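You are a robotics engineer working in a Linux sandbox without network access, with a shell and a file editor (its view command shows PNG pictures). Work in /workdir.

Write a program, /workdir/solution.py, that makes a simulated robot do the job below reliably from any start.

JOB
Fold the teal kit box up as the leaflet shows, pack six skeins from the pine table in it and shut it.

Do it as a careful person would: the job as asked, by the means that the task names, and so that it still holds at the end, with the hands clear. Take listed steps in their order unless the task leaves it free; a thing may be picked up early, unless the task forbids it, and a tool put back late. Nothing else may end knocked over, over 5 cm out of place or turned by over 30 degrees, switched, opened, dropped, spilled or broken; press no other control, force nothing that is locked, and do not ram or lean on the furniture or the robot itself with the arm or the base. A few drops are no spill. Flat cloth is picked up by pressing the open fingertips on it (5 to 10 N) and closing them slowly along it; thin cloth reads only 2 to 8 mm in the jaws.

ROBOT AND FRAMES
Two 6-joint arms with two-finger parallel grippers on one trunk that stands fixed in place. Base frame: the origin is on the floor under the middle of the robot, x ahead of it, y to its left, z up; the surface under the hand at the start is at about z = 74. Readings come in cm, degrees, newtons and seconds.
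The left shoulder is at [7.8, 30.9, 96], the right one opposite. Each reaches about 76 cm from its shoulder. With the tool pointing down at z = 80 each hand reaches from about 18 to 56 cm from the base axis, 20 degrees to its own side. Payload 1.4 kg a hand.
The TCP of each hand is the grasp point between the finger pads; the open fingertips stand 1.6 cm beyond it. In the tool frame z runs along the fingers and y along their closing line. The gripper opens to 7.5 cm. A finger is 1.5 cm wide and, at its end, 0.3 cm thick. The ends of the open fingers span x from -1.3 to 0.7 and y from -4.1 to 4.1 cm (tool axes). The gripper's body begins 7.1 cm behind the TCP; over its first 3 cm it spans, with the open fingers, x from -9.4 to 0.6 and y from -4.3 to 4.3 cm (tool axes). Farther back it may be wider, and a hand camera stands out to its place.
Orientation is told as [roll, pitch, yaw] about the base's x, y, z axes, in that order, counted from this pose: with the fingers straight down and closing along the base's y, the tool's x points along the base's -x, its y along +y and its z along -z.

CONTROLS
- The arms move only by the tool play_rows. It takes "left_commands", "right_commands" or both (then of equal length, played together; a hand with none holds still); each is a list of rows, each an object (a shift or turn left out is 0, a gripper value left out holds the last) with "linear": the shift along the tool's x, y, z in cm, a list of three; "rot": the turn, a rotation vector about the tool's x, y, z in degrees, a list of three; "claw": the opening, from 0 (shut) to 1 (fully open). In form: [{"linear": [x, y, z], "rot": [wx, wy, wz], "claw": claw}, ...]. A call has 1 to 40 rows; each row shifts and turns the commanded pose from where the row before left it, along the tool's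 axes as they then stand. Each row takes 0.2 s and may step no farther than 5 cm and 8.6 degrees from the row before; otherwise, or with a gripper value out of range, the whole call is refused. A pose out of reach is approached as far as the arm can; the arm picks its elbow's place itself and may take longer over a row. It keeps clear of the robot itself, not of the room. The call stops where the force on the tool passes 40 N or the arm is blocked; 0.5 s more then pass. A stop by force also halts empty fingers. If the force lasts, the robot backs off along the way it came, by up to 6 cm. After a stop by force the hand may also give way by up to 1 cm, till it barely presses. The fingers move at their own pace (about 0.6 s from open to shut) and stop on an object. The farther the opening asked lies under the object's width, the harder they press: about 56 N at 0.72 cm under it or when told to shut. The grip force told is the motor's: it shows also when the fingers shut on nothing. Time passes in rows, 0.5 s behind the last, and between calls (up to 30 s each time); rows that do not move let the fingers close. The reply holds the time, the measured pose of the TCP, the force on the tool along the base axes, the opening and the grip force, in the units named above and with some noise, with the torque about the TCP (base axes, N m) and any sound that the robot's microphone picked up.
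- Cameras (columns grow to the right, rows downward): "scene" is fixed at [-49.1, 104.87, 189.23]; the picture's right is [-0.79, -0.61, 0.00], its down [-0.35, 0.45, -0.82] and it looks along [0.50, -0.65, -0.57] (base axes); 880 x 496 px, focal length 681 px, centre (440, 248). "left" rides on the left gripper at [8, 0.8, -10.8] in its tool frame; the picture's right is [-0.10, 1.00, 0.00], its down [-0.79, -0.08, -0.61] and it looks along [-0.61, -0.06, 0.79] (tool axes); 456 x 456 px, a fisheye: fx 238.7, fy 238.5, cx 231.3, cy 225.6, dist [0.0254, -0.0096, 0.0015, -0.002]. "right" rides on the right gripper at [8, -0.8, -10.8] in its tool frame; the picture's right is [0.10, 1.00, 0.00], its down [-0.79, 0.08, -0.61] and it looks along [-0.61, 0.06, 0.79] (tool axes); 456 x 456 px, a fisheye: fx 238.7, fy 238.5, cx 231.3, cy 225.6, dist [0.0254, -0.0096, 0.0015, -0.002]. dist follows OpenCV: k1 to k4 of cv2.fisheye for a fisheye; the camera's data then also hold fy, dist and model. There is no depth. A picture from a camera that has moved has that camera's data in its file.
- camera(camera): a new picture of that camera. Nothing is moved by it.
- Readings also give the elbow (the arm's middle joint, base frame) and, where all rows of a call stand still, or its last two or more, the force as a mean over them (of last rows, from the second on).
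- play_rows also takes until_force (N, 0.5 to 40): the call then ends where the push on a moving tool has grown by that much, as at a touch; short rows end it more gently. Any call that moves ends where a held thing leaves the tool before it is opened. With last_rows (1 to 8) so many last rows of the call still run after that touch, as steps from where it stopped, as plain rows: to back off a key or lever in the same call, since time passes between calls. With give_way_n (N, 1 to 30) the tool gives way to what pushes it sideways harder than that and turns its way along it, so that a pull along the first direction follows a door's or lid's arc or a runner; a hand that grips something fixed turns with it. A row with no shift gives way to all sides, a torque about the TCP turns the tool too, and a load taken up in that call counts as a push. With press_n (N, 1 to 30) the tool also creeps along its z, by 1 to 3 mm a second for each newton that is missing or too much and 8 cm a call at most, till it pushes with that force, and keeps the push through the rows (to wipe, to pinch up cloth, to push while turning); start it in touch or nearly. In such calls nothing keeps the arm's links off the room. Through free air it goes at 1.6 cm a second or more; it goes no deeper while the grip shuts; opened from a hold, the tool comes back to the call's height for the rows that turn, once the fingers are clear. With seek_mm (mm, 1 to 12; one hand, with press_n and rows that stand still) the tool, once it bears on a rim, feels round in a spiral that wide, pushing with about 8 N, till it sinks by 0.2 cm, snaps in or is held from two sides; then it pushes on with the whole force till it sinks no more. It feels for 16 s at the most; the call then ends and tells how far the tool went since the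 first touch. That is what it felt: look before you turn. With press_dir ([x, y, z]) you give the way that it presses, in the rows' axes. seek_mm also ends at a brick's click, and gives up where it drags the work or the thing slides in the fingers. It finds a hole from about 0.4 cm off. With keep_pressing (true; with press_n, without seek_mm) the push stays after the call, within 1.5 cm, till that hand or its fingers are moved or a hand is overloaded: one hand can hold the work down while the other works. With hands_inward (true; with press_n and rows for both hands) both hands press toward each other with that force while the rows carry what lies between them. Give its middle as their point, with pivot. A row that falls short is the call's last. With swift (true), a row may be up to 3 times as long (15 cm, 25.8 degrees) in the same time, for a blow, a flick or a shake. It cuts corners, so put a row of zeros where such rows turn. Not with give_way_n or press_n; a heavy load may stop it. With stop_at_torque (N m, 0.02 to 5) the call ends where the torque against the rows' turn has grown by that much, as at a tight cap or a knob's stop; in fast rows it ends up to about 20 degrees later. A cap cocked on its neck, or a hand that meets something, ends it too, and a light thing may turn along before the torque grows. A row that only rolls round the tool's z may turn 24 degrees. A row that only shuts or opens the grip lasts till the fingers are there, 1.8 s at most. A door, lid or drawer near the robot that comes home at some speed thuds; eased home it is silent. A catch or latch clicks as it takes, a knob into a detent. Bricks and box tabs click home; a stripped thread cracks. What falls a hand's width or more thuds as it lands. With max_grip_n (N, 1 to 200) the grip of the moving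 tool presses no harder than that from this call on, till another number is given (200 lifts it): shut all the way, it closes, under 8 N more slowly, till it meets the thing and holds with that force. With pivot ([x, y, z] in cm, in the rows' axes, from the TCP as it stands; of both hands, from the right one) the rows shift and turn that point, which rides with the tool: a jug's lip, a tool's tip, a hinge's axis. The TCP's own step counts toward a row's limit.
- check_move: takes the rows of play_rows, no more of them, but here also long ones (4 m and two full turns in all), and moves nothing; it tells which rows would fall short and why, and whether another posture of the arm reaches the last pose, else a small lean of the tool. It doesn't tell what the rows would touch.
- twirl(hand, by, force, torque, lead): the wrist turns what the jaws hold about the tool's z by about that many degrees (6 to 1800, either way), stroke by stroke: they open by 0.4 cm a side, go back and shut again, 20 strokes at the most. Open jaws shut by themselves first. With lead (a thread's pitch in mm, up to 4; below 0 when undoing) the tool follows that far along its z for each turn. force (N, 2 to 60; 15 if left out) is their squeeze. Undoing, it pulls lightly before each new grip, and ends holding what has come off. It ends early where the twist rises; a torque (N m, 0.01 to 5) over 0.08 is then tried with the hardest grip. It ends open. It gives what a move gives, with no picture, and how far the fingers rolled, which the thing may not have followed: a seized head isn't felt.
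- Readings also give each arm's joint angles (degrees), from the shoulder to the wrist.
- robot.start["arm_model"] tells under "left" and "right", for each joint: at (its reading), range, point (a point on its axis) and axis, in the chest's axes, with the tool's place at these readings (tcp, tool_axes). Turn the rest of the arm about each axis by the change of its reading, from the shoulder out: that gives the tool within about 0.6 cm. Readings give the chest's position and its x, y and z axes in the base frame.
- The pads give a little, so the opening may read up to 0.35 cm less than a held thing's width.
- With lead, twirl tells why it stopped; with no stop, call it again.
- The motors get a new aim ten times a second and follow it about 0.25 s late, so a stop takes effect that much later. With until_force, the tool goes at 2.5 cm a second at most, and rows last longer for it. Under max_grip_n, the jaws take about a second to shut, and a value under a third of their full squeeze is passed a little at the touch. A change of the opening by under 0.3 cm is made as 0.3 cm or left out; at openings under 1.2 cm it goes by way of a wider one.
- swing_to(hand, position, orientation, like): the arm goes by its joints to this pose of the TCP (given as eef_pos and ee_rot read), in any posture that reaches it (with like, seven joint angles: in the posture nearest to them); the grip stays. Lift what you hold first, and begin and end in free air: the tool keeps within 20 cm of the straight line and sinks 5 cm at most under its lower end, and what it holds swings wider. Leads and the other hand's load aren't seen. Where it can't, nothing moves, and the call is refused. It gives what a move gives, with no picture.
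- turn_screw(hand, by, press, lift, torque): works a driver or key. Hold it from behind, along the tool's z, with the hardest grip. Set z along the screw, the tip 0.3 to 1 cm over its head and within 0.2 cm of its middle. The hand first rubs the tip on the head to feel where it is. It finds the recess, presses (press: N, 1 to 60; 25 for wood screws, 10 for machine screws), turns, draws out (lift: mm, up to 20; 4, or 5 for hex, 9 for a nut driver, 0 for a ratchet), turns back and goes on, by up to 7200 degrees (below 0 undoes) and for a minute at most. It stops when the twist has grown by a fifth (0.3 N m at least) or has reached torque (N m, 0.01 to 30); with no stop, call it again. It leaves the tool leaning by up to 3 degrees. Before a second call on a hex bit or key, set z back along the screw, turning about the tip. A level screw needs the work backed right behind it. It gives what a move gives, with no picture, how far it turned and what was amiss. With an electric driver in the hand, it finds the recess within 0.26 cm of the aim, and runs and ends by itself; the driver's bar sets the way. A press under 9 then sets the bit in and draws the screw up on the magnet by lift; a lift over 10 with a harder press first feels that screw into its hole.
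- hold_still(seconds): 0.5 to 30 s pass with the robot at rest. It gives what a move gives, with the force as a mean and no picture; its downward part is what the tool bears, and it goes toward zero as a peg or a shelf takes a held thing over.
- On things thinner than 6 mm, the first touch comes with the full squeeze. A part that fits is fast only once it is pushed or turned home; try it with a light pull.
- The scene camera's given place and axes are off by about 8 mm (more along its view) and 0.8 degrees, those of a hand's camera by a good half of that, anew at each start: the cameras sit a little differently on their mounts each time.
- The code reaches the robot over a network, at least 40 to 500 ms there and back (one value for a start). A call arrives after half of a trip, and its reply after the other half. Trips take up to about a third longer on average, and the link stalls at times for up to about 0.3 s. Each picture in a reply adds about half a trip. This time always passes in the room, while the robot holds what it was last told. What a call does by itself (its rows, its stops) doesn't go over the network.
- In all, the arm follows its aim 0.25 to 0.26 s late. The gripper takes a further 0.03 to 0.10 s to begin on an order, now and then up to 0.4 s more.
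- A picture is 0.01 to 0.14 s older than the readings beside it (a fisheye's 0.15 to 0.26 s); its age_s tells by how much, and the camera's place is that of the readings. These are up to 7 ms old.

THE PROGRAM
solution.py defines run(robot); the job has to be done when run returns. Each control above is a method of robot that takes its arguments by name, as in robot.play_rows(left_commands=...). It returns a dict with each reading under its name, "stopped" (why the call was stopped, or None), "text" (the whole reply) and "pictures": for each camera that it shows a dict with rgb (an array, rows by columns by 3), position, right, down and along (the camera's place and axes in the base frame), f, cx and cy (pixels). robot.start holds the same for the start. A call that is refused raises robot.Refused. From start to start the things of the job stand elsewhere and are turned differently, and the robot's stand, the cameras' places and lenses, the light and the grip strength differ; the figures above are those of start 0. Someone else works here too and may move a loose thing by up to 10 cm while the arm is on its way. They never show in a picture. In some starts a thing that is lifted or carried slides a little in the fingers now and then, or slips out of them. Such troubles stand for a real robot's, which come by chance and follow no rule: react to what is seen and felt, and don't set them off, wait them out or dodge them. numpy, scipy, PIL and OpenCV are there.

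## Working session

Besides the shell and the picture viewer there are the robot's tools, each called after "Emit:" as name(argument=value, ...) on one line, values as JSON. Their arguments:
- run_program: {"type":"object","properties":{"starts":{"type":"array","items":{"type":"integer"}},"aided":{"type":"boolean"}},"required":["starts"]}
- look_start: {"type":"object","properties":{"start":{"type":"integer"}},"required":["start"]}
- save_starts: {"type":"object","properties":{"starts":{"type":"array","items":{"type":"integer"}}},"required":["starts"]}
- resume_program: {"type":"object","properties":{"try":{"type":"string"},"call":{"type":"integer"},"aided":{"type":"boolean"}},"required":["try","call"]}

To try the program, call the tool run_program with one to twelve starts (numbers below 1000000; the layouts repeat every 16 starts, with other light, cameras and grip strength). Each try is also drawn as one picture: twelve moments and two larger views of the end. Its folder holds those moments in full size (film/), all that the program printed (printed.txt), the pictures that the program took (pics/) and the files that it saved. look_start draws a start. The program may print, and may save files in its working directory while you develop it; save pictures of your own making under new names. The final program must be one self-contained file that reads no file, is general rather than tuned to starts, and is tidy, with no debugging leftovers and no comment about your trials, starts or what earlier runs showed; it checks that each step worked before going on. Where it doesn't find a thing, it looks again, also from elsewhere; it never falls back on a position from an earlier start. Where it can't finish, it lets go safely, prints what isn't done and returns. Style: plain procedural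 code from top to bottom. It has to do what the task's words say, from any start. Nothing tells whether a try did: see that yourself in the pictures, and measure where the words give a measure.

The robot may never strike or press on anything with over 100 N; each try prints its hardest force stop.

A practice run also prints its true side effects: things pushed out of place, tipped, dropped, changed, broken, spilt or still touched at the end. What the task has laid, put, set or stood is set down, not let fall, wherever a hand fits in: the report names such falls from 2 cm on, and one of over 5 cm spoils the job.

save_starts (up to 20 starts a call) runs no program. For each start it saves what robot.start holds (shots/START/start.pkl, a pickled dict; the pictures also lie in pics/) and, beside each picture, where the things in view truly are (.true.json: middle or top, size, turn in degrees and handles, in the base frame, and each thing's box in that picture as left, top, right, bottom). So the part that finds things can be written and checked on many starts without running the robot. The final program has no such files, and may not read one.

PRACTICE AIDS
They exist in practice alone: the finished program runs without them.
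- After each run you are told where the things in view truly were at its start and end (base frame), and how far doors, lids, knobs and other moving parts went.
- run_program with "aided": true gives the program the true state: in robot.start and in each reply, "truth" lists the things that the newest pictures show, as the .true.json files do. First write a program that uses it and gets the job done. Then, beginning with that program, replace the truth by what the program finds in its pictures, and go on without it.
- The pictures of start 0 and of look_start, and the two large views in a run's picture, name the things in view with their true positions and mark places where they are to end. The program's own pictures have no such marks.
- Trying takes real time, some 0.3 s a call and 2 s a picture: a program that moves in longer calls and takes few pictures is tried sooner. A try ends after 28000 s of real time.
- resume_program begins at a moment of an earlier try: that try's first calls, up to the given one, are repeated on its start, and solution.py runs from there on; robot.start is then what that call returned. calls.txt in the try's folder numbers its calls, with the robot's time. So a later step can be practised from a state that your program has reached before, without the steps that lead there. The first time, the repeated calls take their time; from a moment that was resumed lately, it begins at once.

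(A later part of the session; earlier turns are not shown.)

View /workdir/tmp/sc0.png

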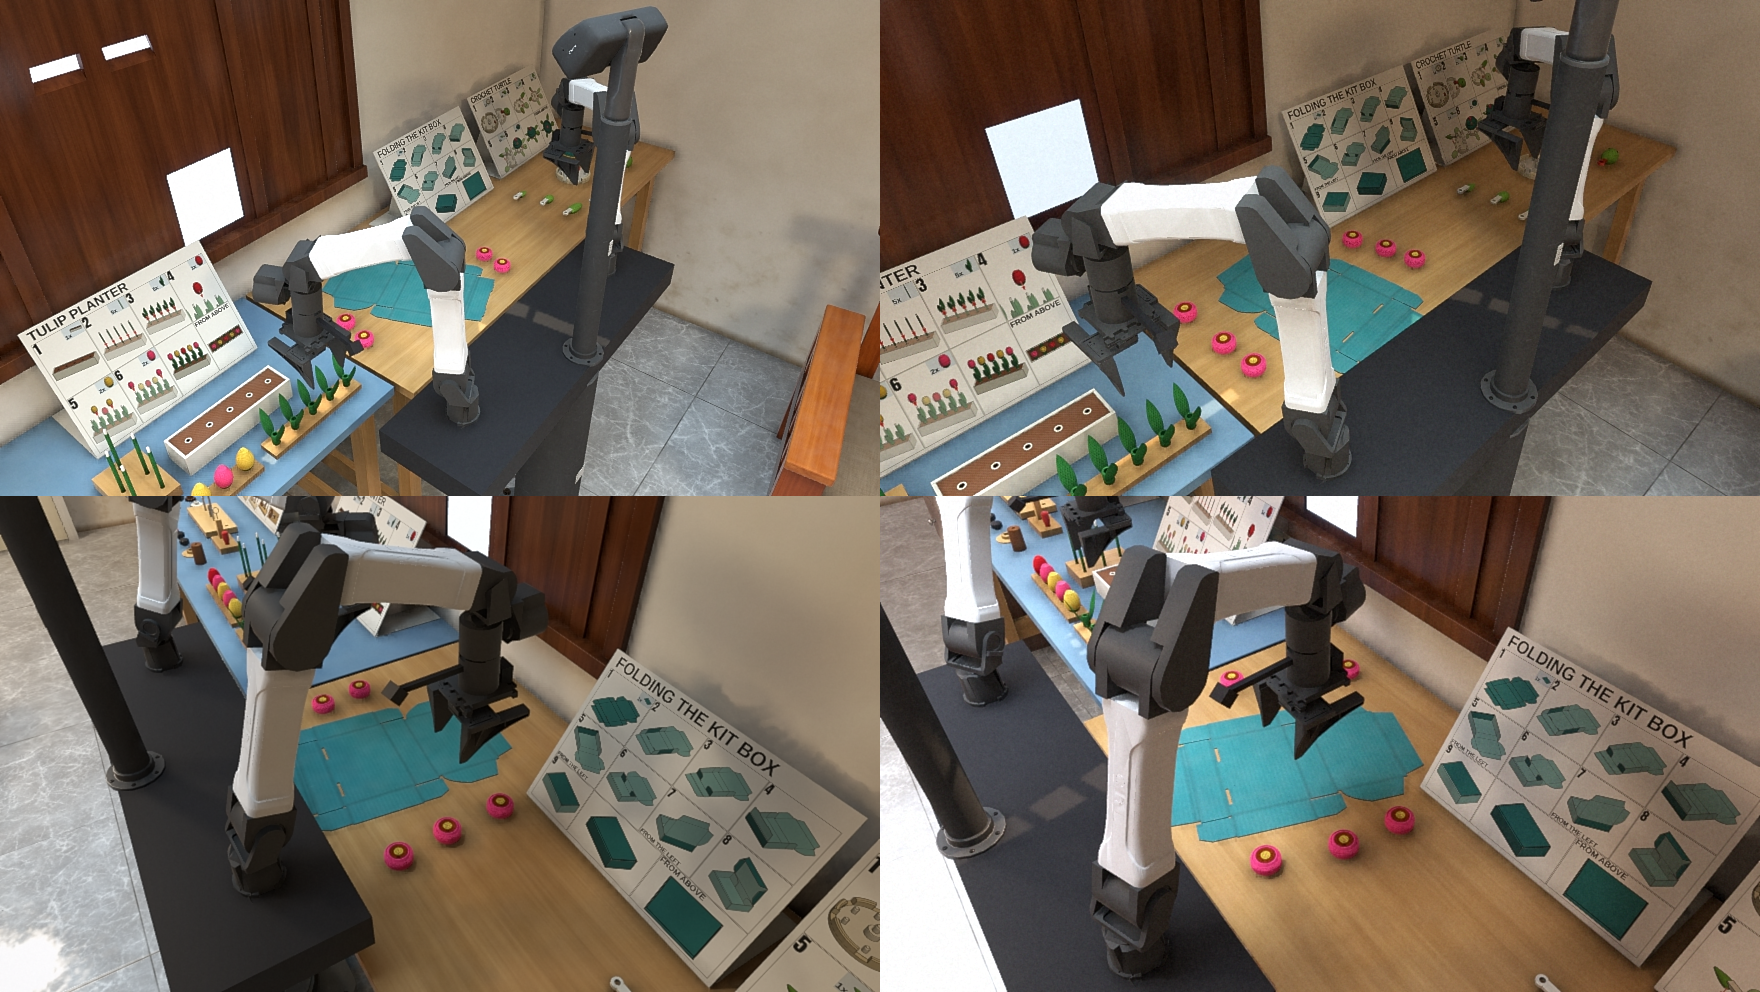

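```bash
cd /workdir; python3 -c "
import json,pickle
for s in range(16):
    seen={}
    for c in ['scene','left','right']:
        for t in json.load(open(f'shots/{s}/pics/000_{c}.true.json'))['things']:
            if 'box' in t['name'] or 'skein' in t['name'] or 'leaflet' in t['name']:
                seen[(t['name'],tuple(t.get('centre',t.get('top',[]))))]=t
    d=pickle.load(open(f'shots/{s}/start.pkl','rb'))
    print(s, json.load(open(f'shots/{s}/pics/000_scene.json'))['position'], d['left_eef_pos'],d['right_eef_pos'],d['chest position'])
    print('   skeins',[k[1][:2] for k in sorted(seen) if k[0]=='skein'])
    for k,t in sorted(seen.items()):
        if k[0]!='skein': print('   ',{a:b for a,b in t.items() if a!='box'})
"
```

```text
0 [-49.1, 104.87, 189.23] [28.47, 43.61, 95.2] [23.77, -48.88, 99.5] [-0.01, 0.0, 95.99]
   skeins [(35.0, -28.5), (42.3, -30.1), (45.0, 17.9), (52.6, -27.5), (53.2, 16.0), (67.1, 16.0)]
    {'name': 'teal kit box', 'centre': [45.6, -8.0, 74.1], 'size': [19.3, 13.8, 0.3], 'yaw': -67.0, 'tilt': 0, 'foot_top_z': [74.0, 74.3]}
    {'name': 'teal kit box inside', 'top': [45.8, -8.0, 74.3], 'size': [16.6, 10.1], 'yaw': -67.0}
1 [-38.67, 73.02, 169.0] [27.09, 44.89, 99.21] [25.24, -47.59, 98.21] [-0.01, -0.0, 96.02]
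   skeins [(36.5, 20.0), (36.9, -27.2), (44.2, -25.5), (45.1, 20.4), (52.0, -22.5), (57.9, 20.7)]
    {'name': 'teal kit box', 'centre': [37.3, -3.4, 74.1], 'size': [19.3, 13.8, 0.3], 'yaw': -81.0, 'tilt': 0, 'foot_top_z': [74.0, 74.3]}
    {'name': 'teal kit box inside', 'top': [37.4, -3.4, 74.3], 'size': [16.6, 10.1], 'yaw': -81.0}
2 [2.98, -82.82, 151.49] [31.43, 10.46, 95.18] [37.27, -28.02, 95.19] [0.01, 0.0, 96.02]
   skeins [(27.2, -29.0), (32.3, 14.8), (36.8, -28.5), (41.2, 15.8), (47.7, -28.4), (62.3, 9.3)]
    {'name': 'teal kit box', 'centre': [32.5, -4.9, 74.1], 'size': [19.3, 13.8, 0.3], 'yaw': -97.0, 'tilt': 0, 'foot_top_z': [74.0, 74.3]}
    {'name': 'teal kit box front wall', 'centre': [23.2, -3.7, 74.1], 'moves': 'turns', 'axis': [0.13, 0.99, 0.0], 'pivot': [25.6, -4.0, 74.1], 'now': -0.0, 'shut_open': [90.0, 0.0]}
    {'name': 'teal kit box inside', 'top': [32.6, -4.9, 74.3], 'size': [16.6, 10.1], 'yaw': -97.0}
    {'name': 'teal kit box left back ear', 'centre': [43.1, 5.9, 74.1], 'handles': [[45.0, 4.7, 74.1]], 'moves': 'turns', 'axis': [-0.13, -0.99, 0.0], 'pivot': [40.5, 6.3, 74.1], 'now': 0.0, 'shut_open': [90.0, 0.0]}
    {'name': 'teal kit box left front ear', 'centre': [24.6, 8.2, 74.1], 'handles': [[22.2, 7.6, 74.1]], 'moves': 'turns', 'axis': [0.13, 0.99, 0.0], 'pivot': [27.5, 7.9, 74.1], 'now': -0.0, 'shut_open': [90.0, 0.0]}
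    {'name': 'teal kit box left side', 'centre': [34.0, 7.1, 74.1], 'moves': 'turns', 'axis': [0.99, -0.13, 0.0], 'pivot': [33.7, 4.7, 74.1], 'now': 0.0, 'shut_open': [90.0, 0.0]}
    {'name': 'teal kit box right back ear', 'centre': [40.1, -17.9, 74.1], 'handles': [[42.1, -17.8, 74.1]], 'moves': 'turns', 'axis': [-0.13, -0.99, 0.0], 'pivot': [37.4, -17.7, 74.1], 'now': 0.0, 'shut_open': [90.0, 0.0]}
    {'name': 'teal kit box right lid wing', 'centre': [49.2, -18.1, 74.1], 'handles': [[50.1, -19.5, 74.1]], 'moves': 'turns', 'axis': [-0.99, 0.13, 0.0], 'pivot': [49.2, -16.3, 74.1], 'now': 0.0, 'shut_open': [90.0, 0.0]}
    {'name': 'teal kit box right side', 'centre': [30.9, -16.8, 74.1], 'moves': 'turns', 'axis': [-0.99, 0.13, 0.0], 'pivot': [31.2, -14.4, 74.1], 'now': 0.0, 'shut_open': [90.0, 0.0]}
    {'name': 'teal kit box wall top', 'centre': [20.6, -3.4, 74.1], 'moves': 'turns', 'axis': [0.13, 0.99, 0.0], 'pivot': [20.9, -3.4, 74.1], 'now': -0.0, 'shut_open': [90.0, 0.0]}
3 [-1.71, -73.95, 155.37] [34.02, 50.55, 95.32] [35.43, -17.16, 95.22] [0.0, -0.0, 96.02]
   skeins [(28.3, 20.6), (29.2, -20.4), (40.6, -24.9), (48.2, 21.3), (50.9, -26.3), (69.5, 10.7)]
    {'name': 'teal kit box', 'centre': [39.6, -1.9, 74.1], 'size': [19.3, 13.8, 0.3], 'yaw': -110.0, 'tilt': 0, 'foot_top_z': [74.0, 74.3]}
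    {'name': 'teal kit box inside', 'top': [39.7, -1.9, 74.3], 'size': [16.6, 10.1], 'yaw': -110.0}
    {'name': 'teal kit box right back ear', 'centre': [44.2, -16.3, 74.1], 'handles': [[46.3, -16.5, 74.1]], 'moves': 'turns', 'axis': [-0.33, -0.94, 0.0], 'pivot': [41.7, -15.5, 74.1], 'now': 0.0, 'shut_open': [90.0, 0.0]}
    {'name': 'teal kit box right side', 'centre': [35.5, -13.2, 74.1], 'moves': 'turns', 'axis': [-0.94, 0.33, 0.0], 'pivot': [36.3, -11.0, 74.1], 'now': 0.0, 'shut_open': [90.0, 0.0]}
4 [-14.04, -110.81, 156.29] [26.34, 7.34, 101.43] [28.49, -56.97, 95.29] [0.01, 0.01, 96.0]
   skeins [(39.4, -27.3), (45.4, 17.5), (47.4, -33.9), (56.2, -31.9), (61.7, 10.8), (64.7, 3.4)]
    {'name': 'teal kit box', 'centre': [41.4, -5.2, 74.1], 'size': [19.3, 13.8, 0.3], 'yaw': -118.0, 'tilt': 0, 'foot_top_z': [74.0, 74.3]}
    {'name': 'teal kit box front wall', 'centre': [33.2, -0.9, 74.1], 'moves': 'turns', 'axis': [0.47, 0.88, 0.0], 'pivot': [35.3, -2.0, 74.1], 'now': -0.0, 'shut_open': [90.0, 0.0]}
    {'name': 'teal kit box inner wall', 'centre': [28.5, 1.6, 74.1], 'handles': [[27.2, 2.4, 74.1]], 'moves': 'turns', 'axis': [0.47, 0.88, 0.0], 'pivot': [30.6, 0.6, 74.1], 'now': -0.0, 'shut_open': [90.0, 0.0]}
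    {'name': 'teal kit box inside', 'top': [41.6, -5.3, 74.3], 'size': [16.6, 10.1], 'yaw': -118.0}
    {'name': 'teal kit box left front ear', 'centre': [38.7, 9.8, 74.1], 'handles': [[36.2, 10.1, 74.1]], 'moves': 'turns', 'axis': [0.47, 0.88, 0.0], 'pivot': [41.3, 8.5, 74.1], 'now': -0.0, 'shut_open': [90.0, 0.0]}
    {'name': 'teal kit box wall top', 'centre': [30.9, 0.4, 74.1], 'moves': 'turns', 'axis': [0.47, 0.88, 0.0], 'pivot': [31.2, 0.2, 74.1], 'now': -0.0, 'shut_open': [90.0, 0.0]}
5 [23.44, -96.18, 140.29] [27.57, 44.45, 95.2] [36.08, -15.96, 95.35] [-0.01, -0.0, 96.02]
   skeins [(28.9, -29.2), (30.9, 13.0), (38.3, -24.4), (44.4, 17.7), (52.2, -22.7), (53.7, 18.0)]
    {'name': 'teal kit box', 'centre': [47.1, -2.3, 74.1], 'size': [19.3, 13.8, 0.3], 'yaw': -88.0, 'tilt': 0, 'foot_top_z': [74.0, 74.3]}
    {'name': 'teal kit box inside', 'top': [47.2, -2.3, 74.3], 'size': [16.6, 10.1], 'yaw': -88.0}
    {'name': 'teal kit box right front ear', 'centre': [38.0, -14.6, 74.1], 'handles': [[35.7, -14.3, 74.1]], 'moves': 'turns', 'axis': [-0.04, 1.0, 0.0], 'pivot': [40.9, -14.6, 74.1], 'now': -0.0, 'shut_open': [90.0, 0.0]}
    {'name': 'teal kit box right side', 'centre': [47.5, -14.3, 74.1], 'moves': 'turns', 'axis': [-1.0, -0.04, 0.0], 'pivot': [47.4, -11.9, 74.1], 'now': 0.0, 'shut_open': [90.0, 0.0]}
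6 [8.16, -104.7, 120.87] [27.0, 4.52, 95.26] [32.56, -22.21, 97.56] [-0.0, -0.01, 96.01]
   skeins [(29.8, 15.1), (31.6, -27.8), (39.5, -28.5), (42.7, 17.7), (47.1, -33.2), (61.5, 10.8)]
    {'name': 'teal kit box', 'centre': [32.4, -3.8, 74.1], 'size': [19.3, 13.8, 0.3], 'yaw': -96.0, 'tilt': 0, 'foot_top_z': [74.0, 74.3]}
    {'name': 'teal kit box front wall', 'centre': [23.2, -2.8, 74.1], 'moves': 'turns', 'axis': [0.11, 0.99, 0.0], 'pivot': [25.5, -3.1, 74.1], 'now': -0.0, 'shut_open': [90.0, 0.0]}
    {'name': 'teal kit box inner wall', 'centre': [17.9, -2.3, 74.1], 'handles': [[16.4, -2.1, 74.1]], 'moves': 'turns', 'axis': [0.11, 0.99, 0.0], 'pivot': [20.2, -2.5, 74.1], 'now': -0.0, 'shut_open': [90.0, 0.0]}
    {'name': 'teal kit box inside', 'top': [32.6, -3.8, 74.3], 'size': [16.6, 10.1], 'yaw': -96.0}
    {'name': 'teal kit box left back ear', 'centre': [42.8, 7.2, 74.1], 'handles': [[44.7, 6.0, 74.1]], 'moves': 'turns', 'axis': [-0.11, -0.99, 0.0], 'pivot': [40.2, 7.5, 74.1], 'now': 0.0, 'shut_open': [90.0, 0.0]}
    {'name': 'teal kit box left front ear', 'centre': [24.2, 9.1, 74.1], 'handles': [[21.9, 8.4, 74.1]], 'moves': 'turns', 'axis': [0.11, 0.99, 0.0], 'pivot': [27.1, 8.9, 74.1], 'now': -0.0, 'shut_open': [90.0, 0.0]}
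    {'name': 'teal kit box left side', 'centre': [33.7, 8.2, 74.1], 'moves': 'turns', 'axis': [0.99, -0.11, 0.0], 'pivot': [33.4, 5.8, 74.1], 'now': 0.0, 'shut_open': [90.0, 0.0]}
    {'name': 'teal kit box right back ear', 'centre': [40.3, -16.7, 74.1], 'handles': [[42.3, -16.5, 74.1]], 'moves': 'turns', 'axis': [-0.11, -0.99, 0.0], 'pivot': [37.7, -16.5, 74.1], 'now': 0.0, 'shut_open': [90.0, 0.0]}
    {'name': 'teal kit box right side', 'centre': [31.1, -15.7, 74.1], 'moves': 'turns', 'axis': [-0.99, 0.11, 0.0], 'pivot': [31.4, -13.4, 74.1], 'now': 0.0, 'shut_open': [90.0, 0.0]}
    {'name': 'teal kit box wall top', 'centre': [20.5, -2.5, 74.1], 'moves': 'turns', 'axis': [0.11, 0.99, 0.0], 'pivot': [20.8, -2.6, 74.1], 'now': -0.0, 'shut_open': [90.0, 0.0]}
7 [11.88, -9.24, 179.47] [33.54, 20.77, 97.48] [31.62, -10.39, 95.23] [0.01, -0.01, 96.01]
   skeins [(23.3, -20.6), (30.4, 23.2), (30.8, -19.7), (39.3, 24.1), (47.4, -24.0), (47.6, 26.2)]
    {'name': 'teal kit box', 'centre': [38.8, 3.0, 74.1], 'size': [19.3, 13.8, 0.3], 'yaw': -88.0, 'tilt': 0, 'foot_top_z': [74.0, 74.3]}
    {'name': 'teal kit box front wall', 'centre': [29.5, 2.7, 74.1], 'moves': 'turns', 'axis': [-0.03, 1.0, 0.0], 'pivot': [31.9, 2.8, 74.1], 'now': -0.0, 'shut_open': [90.0, 0.0]}
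    {'name': 'teal kit box inner wall', 'centre': [24.2, 2.6, 74.1], 'handles': [[22.7, 2.5, 74.1]], 'moves': 'turns', 'axis': [-0.03, 1.0, 0.0], 'pivot': [26.5, 2.6, 74.1], 'now': -0.0, 'shut_open': [90.0, 0.0]}
    {'name': 'teal kit box inside', 'top': [39.0, 3.0, 74.3], 'size': [16.6, 10.1], 'yaw': -88.0}
    {'name': 'teal kit box left front ear', 'centre': [29.0, 14.7, 74.1], 'handles': [[26.7, 13.7, 74.1]], 'moves': 'turns', 'axis': [-0.03, 1.0, 0.0], 'pivot': [31.9, 14.9, 74.1], 'now': -0.0, 'shut_open': [90.0, 0.0]}
    {'name': 'teal kit box left side', 'centre': [38.5, 15.0, 74.1], 'moves': 'turns', 'axis': [1.0, 0.03, 0.0], 'pivot': [38.5, 12.7, 74.1], 'now': 0.0, 'shut_open': [90.0, 0.0]}
    {'name': 'teal kit box right back ear', 'centre': [48.4, -8.7, 74.1], 'handles': [[50.4, -8.2, 74.1]], 'moves': 'turns', 'axis': [0.03, -1.0, 0.0], 'pivot': [45.7, -8.9, 74.1], 'now': 0.0, 'shut_open': [90.0, 0.0]}
    {'name': 'teal kit box right front ear', 'centre': [29.7, -9.3, 74.1], 'handles': [[27.4, -8.9, 74.1]], 'moves': 'turns', 'axis': [-0.03, 1.0, 0.0], 'pivot': [32.6, -9.3, 74.1], 'now': -0.0, 'shut_open': [90.0, 0.0]}
    {'name': 'teal kit box right side', 'centre': [39.2, -9.0, 74.1], 'moves': 'turns', 'axis': [-1.0, -0.03, 0.0], 'pivot': [39.1, -6.6, 74.1], 'now': 0.0, 'shut_open': [90.0, 0.0]}
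    {'name': 'teal kit box wall top', 'centre': [26.8, 2.7, 74.1], 'moves': 'turns', 'axis': [-0.03, 1.0, 0.0], 'pivot': [27.2, 2.7, 74.1], 'now': -0.0, 'shut_open': [90.0, 0.0]}
8 [5.54, -87.54, 142.88] [28.38, 43.14, 94.98] [32.8, -21.81, 95.19] [-0.0, -0.0, 96.0]
   skeins [(27.8, -30.8), (35.1, 17.0), (35.5, -32.7), (44.5, 14.6), (46.3, -30.7), (54.0, 17.4)]
    {'name': 'teal kit box', 'centre': [36.8, -2.6, 74.1], 'size': [19.3, 13.8, 0.3], 'yaw': -85.0, 'tilt': 0, 'foot_top_z': [74.0, 74.3]}
    {'name': 'teal kit box inside', 'top': [37.0, -2.6, 74.3], 'size': [16.6, 10.1], 'yaw': -85.0}
    {'name': 'teal kit box right front ear', 'centre': [28.5, -15.5, 74.1], 'handles': [[26.2, -15.3, 74.1]], 'moves': 'turns', 'axis': [-0.09, 1.0, 0.0], 'pivot': [31.4, -15.3, 74.1], 'now': -0.0, 'shut_open': [90.0, 0.0]}
    {'name': 'teal kit box right side', 'centre': [37.9, -14.6, 74.1], 'moves': 'turns', 'axis': [-1.0, -0.09, 0.0], 'pivot': [37.7, -12.2, 74.1], 'now': 0.0, 'shut_open': [90.0, 0.0]}
9 [12.43, -88.13, 141.57] [33.72, 51.09, 95.33] [28.79, -16.9, 99.5] [0.0, -0.01, 96.0]
   skeins [(35.9, -21.1), (41.5, -27.6), (46.6, 21.4), (49.8, -30.9), (54.9, 18.9), (64.6, 22.0)]
    {'name': 'teal kit box', 'centre': [46.7, -0.7, 74.1], 'size': [19.3, 13.8, 0.3], 'yaw': -90.0, 'tilt': 0, 'foot_top_z': [74.0, 74.3]}
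    {'name': 'teal kit box inside', 'top': [46.8, -0.7, 74.3], 'size': [16.6, 10.1], 'yaw': -90.0}
    {'name': 'teal kit box right front ear', 'centre': [37.2, -12.8, 74.1], 'handles': [[35.0, -12.3, 74.1]], 'moves': 'turns', 'axis': [-0.01, 1.0, 0.0], 'pivot': [40.2, -12.8, 74.1], 'now': -0.0, 'shut_open': [90.0, 0.0]}
10 [-31.46, 67.02, 166.54] [33.76, 20.55, 95.17] [28.04, -43.72, 100.03] [0.0, 0.0, 96.0]
   skeins [(21.8, -16.5), (36.7, 27.1), (36.8, -20.1), (44.7, -22.2), (44.9, 26.3), (55.2, 25.4)]
    {'name': 'teal kit box', 'centre': [31.9, 6.9, 74.1], 'size': [19.3, 13.8, 0.3], 'yaw': -95.0, 'tilt': 0, 'foot_top_z': [74.0, 74.3]}
    {'name': 'teal kit box back wall', 'centre': [41.2, 6.0, 74.1], 'moves': 'turns', 'axis': [-0.1, -1.0, 0.0], 'pivot': [38.8, 6.3, 74.1], 'now': -0.0, 'shut_open': [90.0, 0.0]}
    {'name': 'teal kit box front wall', 'centre': [22.7, 7.8, 74.1], 'moves': 'turns', 'axis': [0.1, 1.0, 0.0], 'pivot': [25.0, 7.6, 74.1], 'now': -0.0, 'shut_open': [90.0, 0.0]}
    {'name': 'teal kit box inside', 'top': [32.1, 6.9, 74.3], 'size': [16.6, 10.1], 'yaw': -95.0}
    {'name': 'teal kit box left back ear', 'centre': [42.2, 18.0, 74.1], 'handles': [[44.1, 16.9, 74.1]], 'moves': 'turns', 'axis': [-0.1, -1.0, 0.0], 'pivot': [39.6, 18.3, 74.1], 'now': 0.0, 'shut_open': [90.0, 0.0]}
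    {'name': 'teal kit box left front ear', 'centre': [23.6, 19.8, 74.1], 'handles': [[21.3, 19.0, 74.1]], 'moves': 'turns', 'axis': [0.1, 1.0, 0.0], 'pivot': [26.5, 19.6, 74.1], 'now': -0.0, 'shut_open': [90.0, 0.0]}
    {'name': 'teal kit box left lid wing', 'centre': [51.2, 16.1, 74.1], 'handles': [[52.4, 17.3, 74.1]], 'moves': 'turns', 'axis': [1.0, -0.1, 0.0], 'pivot': [50.8, 14.4, 74.1], 'now': 0.0, 'shut_open': [90.0, 0.0]}
    {'name': 'teal kit box left side', 'centre': [33.1, 18.9, 74.1], 'moves': 'turns', 'axis': [1.0, -0.1, 0.0], 'pivot': [32.8, 16.5, 74.1], 'now': 0.0, 'shut_open': [90.0, 0.0]}
    {'name': 'teal kit box wall top', 'centre': [20.0, 8.1, 74.1], 'moves': 'turns', 'axis': [0.1, 1.0, 0.0], 'pivot': [20.4, 8.0, 74.1], 'now': -0.0, 'shut_open': [90.0, 0.0]}
11 [-45.56, -87.57, 212.88] [33.61, 21.09, 95.22] [28.92, -42.53, 100.58] [0.01, 0.0, 96.03]
   skeins [(27.3, -16.4), (30.5, 31.8), (38.5, -15.7), (39.3, 32.1), (48.7, -16.3), (50.5, 26.7)]
    {'name': 'teal kit box', 'centre': [37.2, 6.8, 74.1], 'size': [19.3, 13.8, 0.3], 'yaw': -91.0, 'tilt': 0, 'foot_top_z': [74.0, 74.3]}
    {'name': 'teal kit box front wall', 'centre': [27.9, 7.0, 74.1], 'moves': 'turns', 'axis': [0.02, 1.0, 0.0], 'pivot': [30.3, 6.9, 74.1], 'now': -0.0, 'shut_open': [90.0, 0.0]}
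    {'name': 'teal kit box inner wall', 'centre': [22.6, 7.1, 74.1], 'handles': [[21.1, 7.1, 74.1]], 'moves': 'turns', 'axis': [0.02, 1.0, 0.0], 'pivot': [24.9, 7.0, 74.1], 'now': -0.0, 'shut_open': [90.0, 0.0]}
    {'name': 'teal kit box inside', 'top': [37.4, 6.8, 74.3], 'size': [16.6, 10.1], 'yaw': -91.0}
    {'name': 'teal kit box left back ear', 'centre': [46.7, 18.6, 74.1], 'handles': [[48.7, 17.6, 74.1]], 'moves': 'turns', 'axis': [-0.02, -1.0, 0.0], 'pivot': [44.0, 18.7, 74.1], 'now': 0.0, 'shut_open': [90.0, 0.0]}
    {'name': 'teal kit box left front ear', 'centre': [28.0, 19.0, 74.1], 'handles': [[25.7, 18.1, 74.1]], 'moves': 'turns', 'axis': [0.02, 1.0, 0.0], 'pivot': [30.9, 19.0, 74.1], 'now': -0.0, 'shut_open': [90.0, 0.0]}
    {'name': 'teal kit box left side', 'centre': [37.5, 18.8, 74.1], 'moves': 'turns', 'axis': [1.0, -0.02, 0.0], 'pivot': [37.4, 16.4, 74.1], 'now': 0.0, 'shut_open': [90.0, 0.0]}
    {'name': 'teal kit box wall top', 'centre': [25.3, 7.0, 74.1], 'moves': 'turns', 'axis': [0.02, 1.0, 0.0], 'pivot': [25.6, 7.0, 74.1], 'now': -0.0, 'shut_open': [90.0, 0.0]}
12 [23.51, -100.45, 127.11] [35.17, 48.52, 95.2] [34.01, -19.97, 95.23] [-0.01, 0.0, 95.98]
   skeins [(27.2, -27.0), (37.1, 18.2), (38.5, -29.1), (48.4, 17.5), (49.5, -33.5), (61.2, 16.5)]
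    {'name': 'teal kit box', 'centre': [43.7, -4.8, 74.1], 'size': [19.3, 13.8, 0.3], 'yaw': -82.0, 'tilt': 0, 'foot_top_z': [74.0, 74.3]}
    {'name': 'teal kit box inside', 'top': [43.9, -4.8, 74.3], 'size': [16.6, 10.1], 'yaw': -82.0}
    {'name': 'teal kit box right front ear', 'centre': [35.9, -18.0, 74.1], 'handles': [[33.6, -17.8, 74.1]], 'moves': 'turns', 'axis': [-0.14, 0.99, 0.0], 'pivot': [38.8, -17.6, 74.1], 'now': -0.0, 'shut_open': [90.0, 0.0]}
13 [16.52, -92.25, 134.91] [31.97, 9.11, 95.3] [29.33, -15.85, 101.24] [0.02, -0.01, 96.01]
   skeins [(27.8, -26.4), (27.9, 20.9), (38.9, -27.1), (44.5, 20.1), (47.5, -26.8), (54.0, 23.6)]
    {'name': 'teal kit box', 'centre': [39.3, -2.9, 74.1], 'size': [19.3, 13.8, 0.3], 'yaw': -81.0, 'tilt': 0, 'foot_top_z': [74.0, 74.3]}
    {'name': 'teal kit box back wall', 'centre': [48.4, -1.4, 74.1], 'moves': 'turns', 'axis': [0.16, -0.99, 0.0], 'pivot': [46.1, -1.8, 74.1], 'now': -0.0, 'shut_open': [90.0, 0.0]}
    {'name': 'teal kit box front wall', 'centre': [30.1, -4.4, 74.1], 'moves': 'turns', 'axis': [-0.16, 0.99, 0.0], 'pivot': [32.4, -4.0, 74.1], 'now': -0.0, 'shut_open': [90.0, 0.0]}
    {'name': 'teal kit box inner wall', 'centre': [24.8, -5.3, 74.1], 'handles': [[23.4, -5.5, 74.1]], 'moves': 'turns', 'axis': [-0.16, 0.99, 0.0], 'pivot': [27.1, -4.9, 74.1], 'now': -0.0, 'shut_open': [90.0, 0.0]}
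    {'name': 'teal kit box inside', 'top': [39.4, -2.9, 74.3], 'size': [16.6, 10.1], 'yaw': -81.0}
    {'name': 'teal kit box left back ear', 'centre': [46.4, 10.4, 74.1], 'handles': [[48.5, 9.8, 74.1]], 'moves': 'turns', 'axis': [0.16, -0.99, 0.0], 'pivot': [43.8, 10.1, 74.1], 'now': 0.0, 'shut_open': [90.0, 0.0]}
    {'name': 'teal kit box left front ear', 'centre': [27.9, 7.4, 74.1], 'handles': [[25.8, 6.1, 74.1]], 'moves': 'turns', 'axis': [-0.16, 0.99, 0.0], 'pivot': [30.8, 7.9, 74.1], 'now': -0.0, 'shut_open': [90.0, 0.0]}
    {'name': 'teal kit box left side', 'centre': [37.3, 9.0, 74.1], 'moves': 'turns', 'axis': [0.99, 0.16, 0.0], 'pivot': [37.7, 6.6, 74.1], 'now': 0.0, 'shut_open': [90.0, 0.0]}
    {'name': 'teal kit box right front ear', 'centre': [31.9, -16.3, 74.1], 'handles': [[29.5, -16.2, 74.1]], 'moves': 'turns', 'axis': [-0.16, 0.99, 0.0], 'pivot': [34.8, -15.9, 74.1], 'now': -0.0, 'shut_open': [90.0, 0.0]}
    {'name': 'teal kit box wall top', 'centre': [27.5, -4.8, 74.1], 'moves': 'turns', 'axis': [-0.16, 0.99, 0.0], 'pivot': [27.8, -4.8, 74.1], 'now': -0.0, 'shut_open': [90.0, 0.0]}
14 [-6.86, -83.24, 136.22] [30.18, 14.18, 101.23] [31.44, -11.19, 95.32] [0.01, 0.03, 96.0]
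   skeins [(29.1, 19.1), (30.0, -23.0), (39.2, -24.3), (40.4, 20.4), (47.1, -21.5), (53.0, 19.8)]
    {'name': 'teal kit box', 'centre': [37.6, -0.9, 74.1], 'size': [19.3, 13.8, 0.3], 'yaw': -81.0, 'tilt': 0, 'foot_top_z': [74.0, 74.3]}
    {'name': 'teal kit box front wall', 'centre': [28.5, -2.4, 74.1], 'moves': 'turns', 'axis': [-0.16, 0.99, 0.0], 'pivot': [30.8, -2.0, 74.1], 'now': -0.0, 'shut_open': [90.0, 0.0]}
    {'name': 'teal kit box inner wall', 'centre': [23.2, -3.3, 74.1], 'handles': [[21.7, -3.5, 74.1]], 'moves': 'turns', 'axis': [-0.16, 0.99, 0.0], 'pivot': [25.5, -2.9, 74.1], 'now': -0.0, 'shut_open': [90.0, 0.0]}
    {'name': 'teal kit box inside', 'top': [37.8, -0.9, 74.3], 'size': [16.6, 10.1], 'yaw': -81.0}
    {'name': 'teal kit box left front ear', 'centre': [26.3, 9.4, 74.1], 'handles': [[24.3, 8.1, 74.1]], 'moves': 'turns', 'axis': [-0.16, 0.99, 0.0], 'pivot': [29.2, 9.9, 74.1], 'now': -0.0, 'shut_open': [90.0, 0.0]}
    {'name': 'teal kit box left side', 'centre': [35.7, 10.9, 74.1], 'moves': 'turns', 'axis': [0.99, 0.16, 0.0], 'pivot': [36.1, 8.6, 74.1], 'now': 0.0, 'shut_open': [90.0, 0.0]}
    {'name': 'teal kit box right back ear', 'centre': [48.7, -11.3, 74.1], 'handles': [[50.6, -10.6, 74.1]], 'moves': 'turns', 'axis': [0.16, -0.99, 0.0], 'pivot': [46.1, -11.8, 74.1], 'now': 0.0, 'shut_open': [90.0, 0.0]}
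    {'name': 'teal kit box right front ear', 'centre': [30.2, -14.3, 74.1], 'handles': [[27.9, -14.3, 74.1]], 'moves': 'turns', 'axis': [-0.16, 0.99, 0.0], 'pivot': [33.1, -13.9, 74.1], 'now': -0.0, 'shut_open': [90.0, 0.0]}
    {'name': 'teal kit box right side', 'centre': [39.6, -12.8, 74.1], 'moves': 'turns', 'axis': [-0.99, -0.16, 0.0], 'pivot': [39.2, -10.5, 74.1], 'now': 0.0, 'shut_open': [90.0, 0.0]}
    {'name': 'teal kit box wall top', 'centre': [25.8, -2.9, 74.1], 'moves': 'turns', 'axis': [-0.16, 0.99, 0.0], 'pivot': [26.2, -2.8, 74.1], 'now': -0.0, 'shut_open': [90.0, 0.0]}
15 [22.79, -96.79, 120.1] [30.09, 14.69, 100.35] [36.03, -16.03, 95.23] [0.03, -0.01, 96.0]
   skeins [(29.4, -16.7), (34.8, 25.8), (38.5, -22.6), (44.5, 26.0), (49.0, -23.9), (55.5, 25.9)]
    {'name': 'teal kit box', 'centre': [43.9, 3.3, 74.1], 'size': [19.3, 13.8, 0.3], 'yaw': -80.0, 'tilt': 0, 'foot_top_z': [74.0, 74.3]}
    {'name': 'teal kit box front wall', 'centre': [34.8, 1.7, 74.1], 'moves': 'turns', 'axis': [-0.17, 0.99, 0.0], 'pivot': [37.1, 2.1, 74.1], 'now': -0.0, 'shut_open': [90.0, 0.0]}
    {'name': 'teal kit box inner wall', 'centre': [29.5, 0.8, 74.1], 'handles': [[28.0, 0.5, 74.1]], 'moves': 'turns', 'axis': [-0.17, 0.99, 0.0], 'pivot': [31.8, 1.2, 74.1], 'now': -0.0, 'shut_open': [90.0, 0.0]}
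    {'name': 'teal kit box inside', 'top': [44.1, 3.3, 74.3], 'size': [16.6, 10.1], 'yaw': -80.0}
    {'name': 'teal kit box left front ear', 'centre': [32.5, 13.5, 74.1], 'handles': [[30.4, 12.2, 74.1]], 'moves': 'turns', 'axis': [-0.17, 0.99, 0.0], 'pivot': [35.4, 14.1, 74.1], 'now': -0.0, 'shut_open': [90.0, 0.0]}
    {'name': 'teal kit box left side', 'centre': [41.9, 15.1, 74.1], 'moves': 'turns', 'axis': [0.99, 0.17, 0.0], 'pivot': [42.3, 12.8, 74.1], 'now': 0.0, 'shut_open': [90.0, 0.0]}
    {'name': 'teal kit box right back ear', 'centre': [55.0, -7.0, 74.1], 'handles': [[56.9, -6.2, 74.1]], 'moves': 'turns', 'axis': [0.17, -0.99, 0.0], 'pivot': [52.4, -7.5, 74.1], 'now': 0.0, 'shut_open': [90.0, 0.0]}
    {'name': 'teal kit box right front ear', 'centre': [36.6, -10.2, 74.1], 'handles': [[34.3, -10.1, 74.1]], 'moves': 'turns', 'axis': [-0.17, 0.99, 0.0], 'pivot': [39.5, -9.7, 74.1], 'now': -0.0, 'shut_open': [90.0, 0.0]}
    {'name': 'teal kit box right side', 'centre': [45.9, -8.6, 74.1], 'moves': 'turns', 'axis': [-0.99, -0.17, 0.0], 'pivot': [45.5, -6.2, 74.1], 'now': 0.0, 'shut_open': [90.0, 0.0]}
    {'name': 'teal kit box wall top', 'centre': [32.1, 1.3, 74.1], 'moves': 'turns', 'axis': [-0.17, 0.99, 0.0], 'pivot': [32.5, 1.3, 74.1], 'now': -0.0, 'shut_open': [90.0, 0.0]}
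```

View /workdir/tmp/sc1.png

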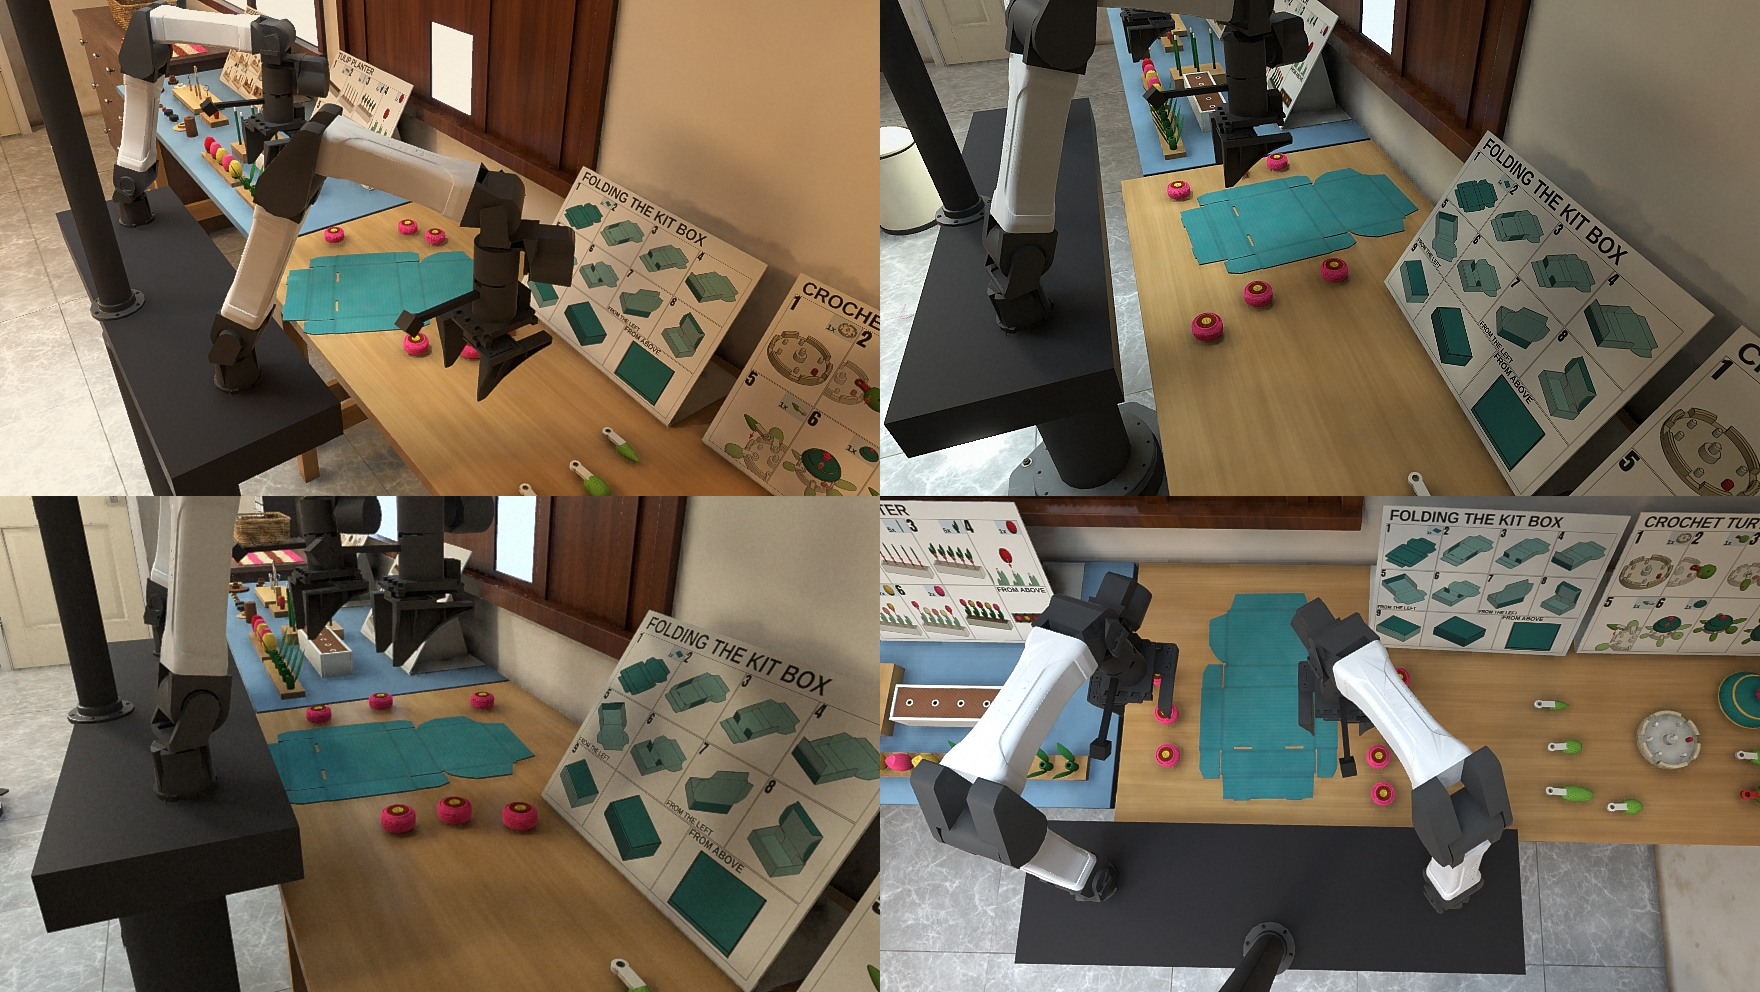

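View /workdir/tmp/sc2.png

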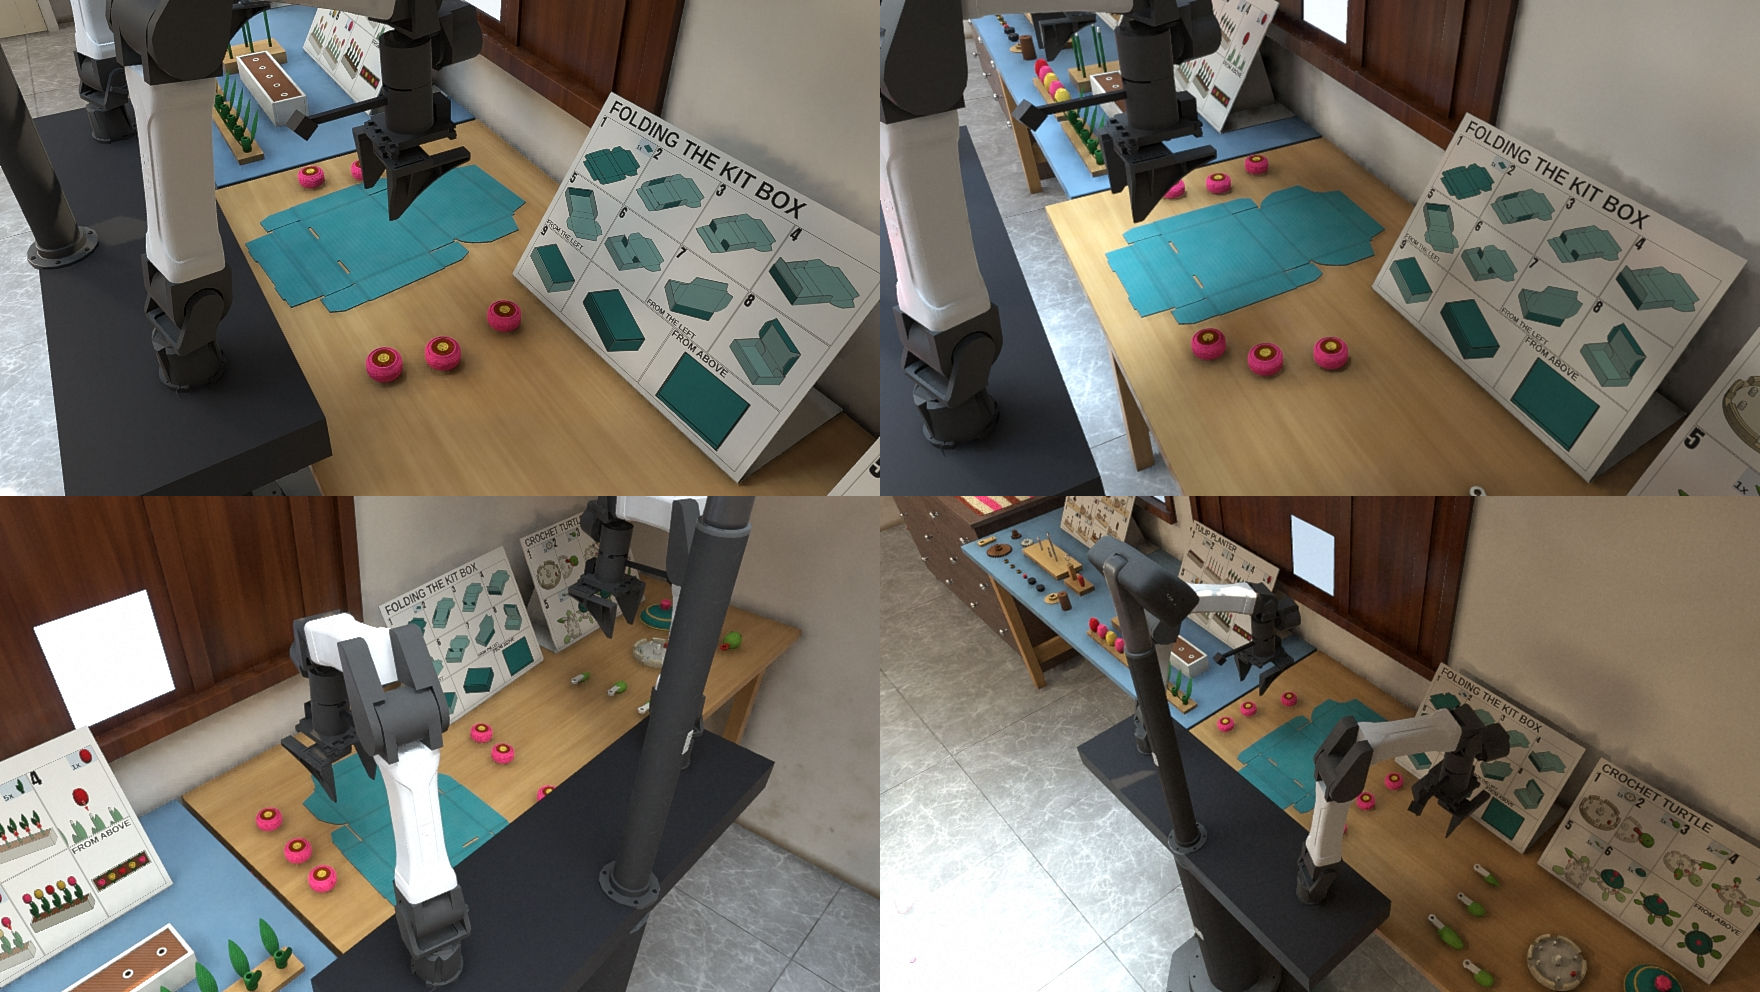

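View /workdir/tmp/sc3.png

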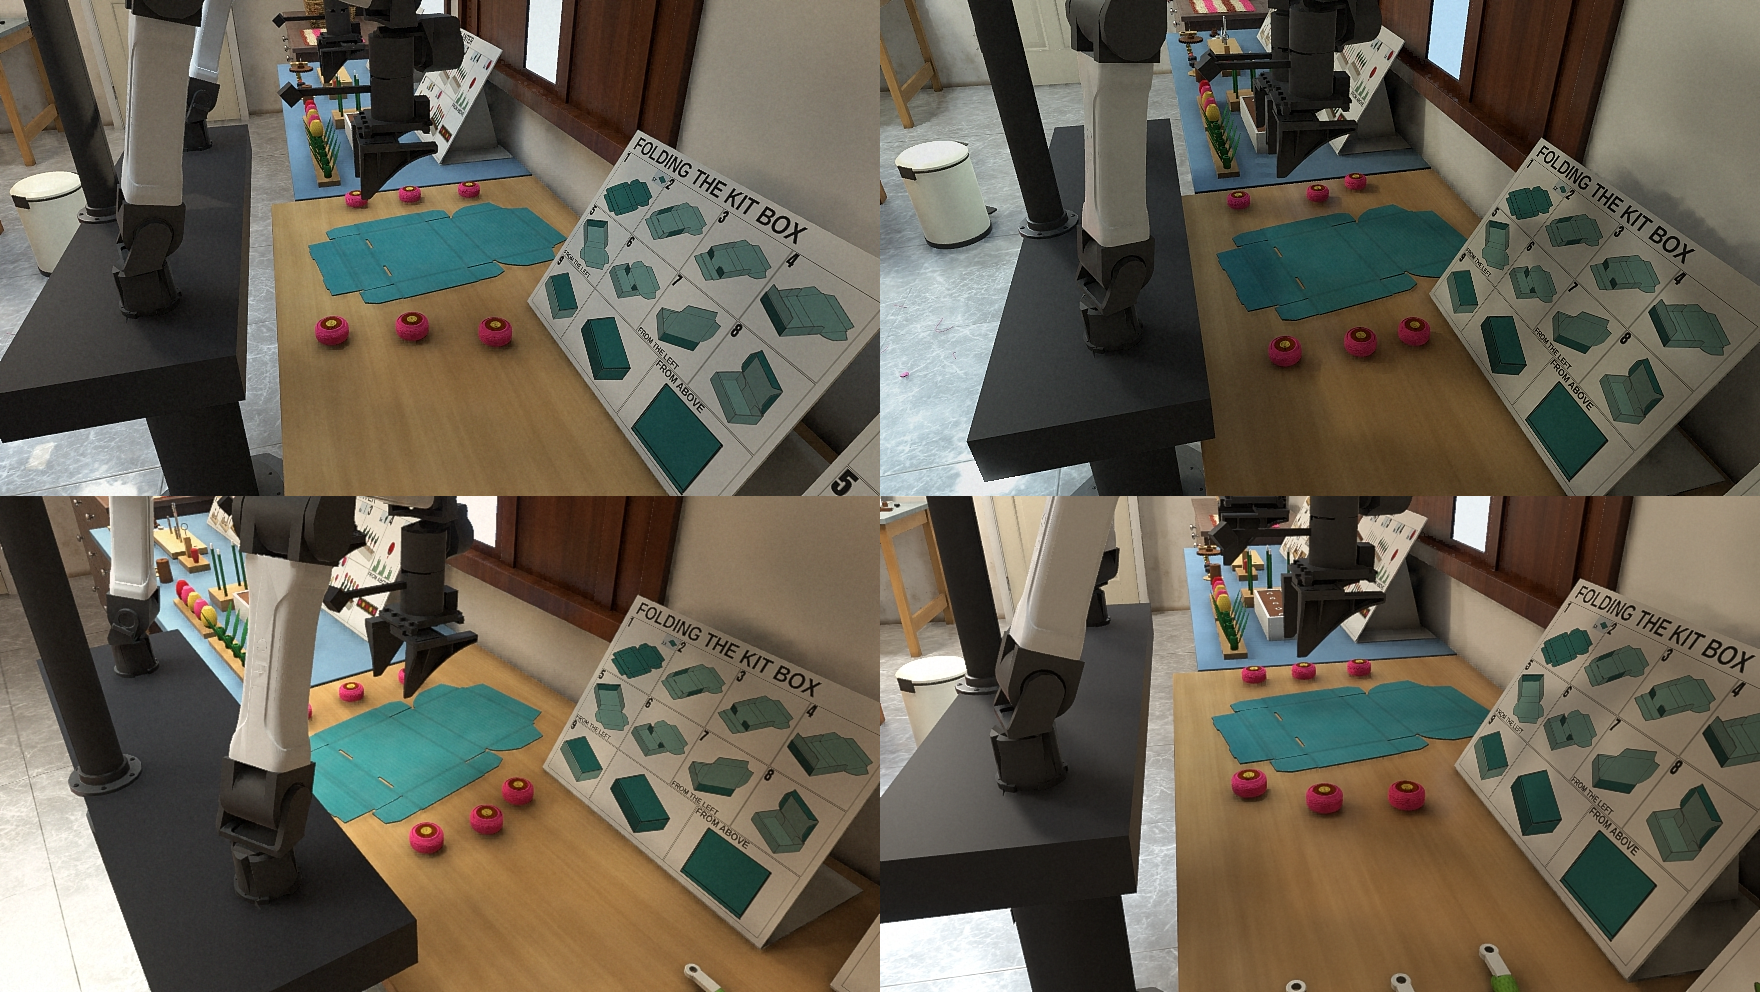

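```bash
cd /workdir; python3 -c "
import cv2,numpy as np
im=cv2.imread('shots/9/pics/000_scene.png')
src=np.float32([[586,113],[866,259],[711,482],[492,288]])
dst=np.float32([[0,0],[1600,0],[1600,1200],[0,1200]])
H=cv2.getPerspectiveTransform(src,dst)
cv2.imwrite('tmp/leaf.png',cv2.warpPerspective(im,H,(1600,1200),flags=cv2.INTER_CUBIC))
"
```

```text
(no output)
```

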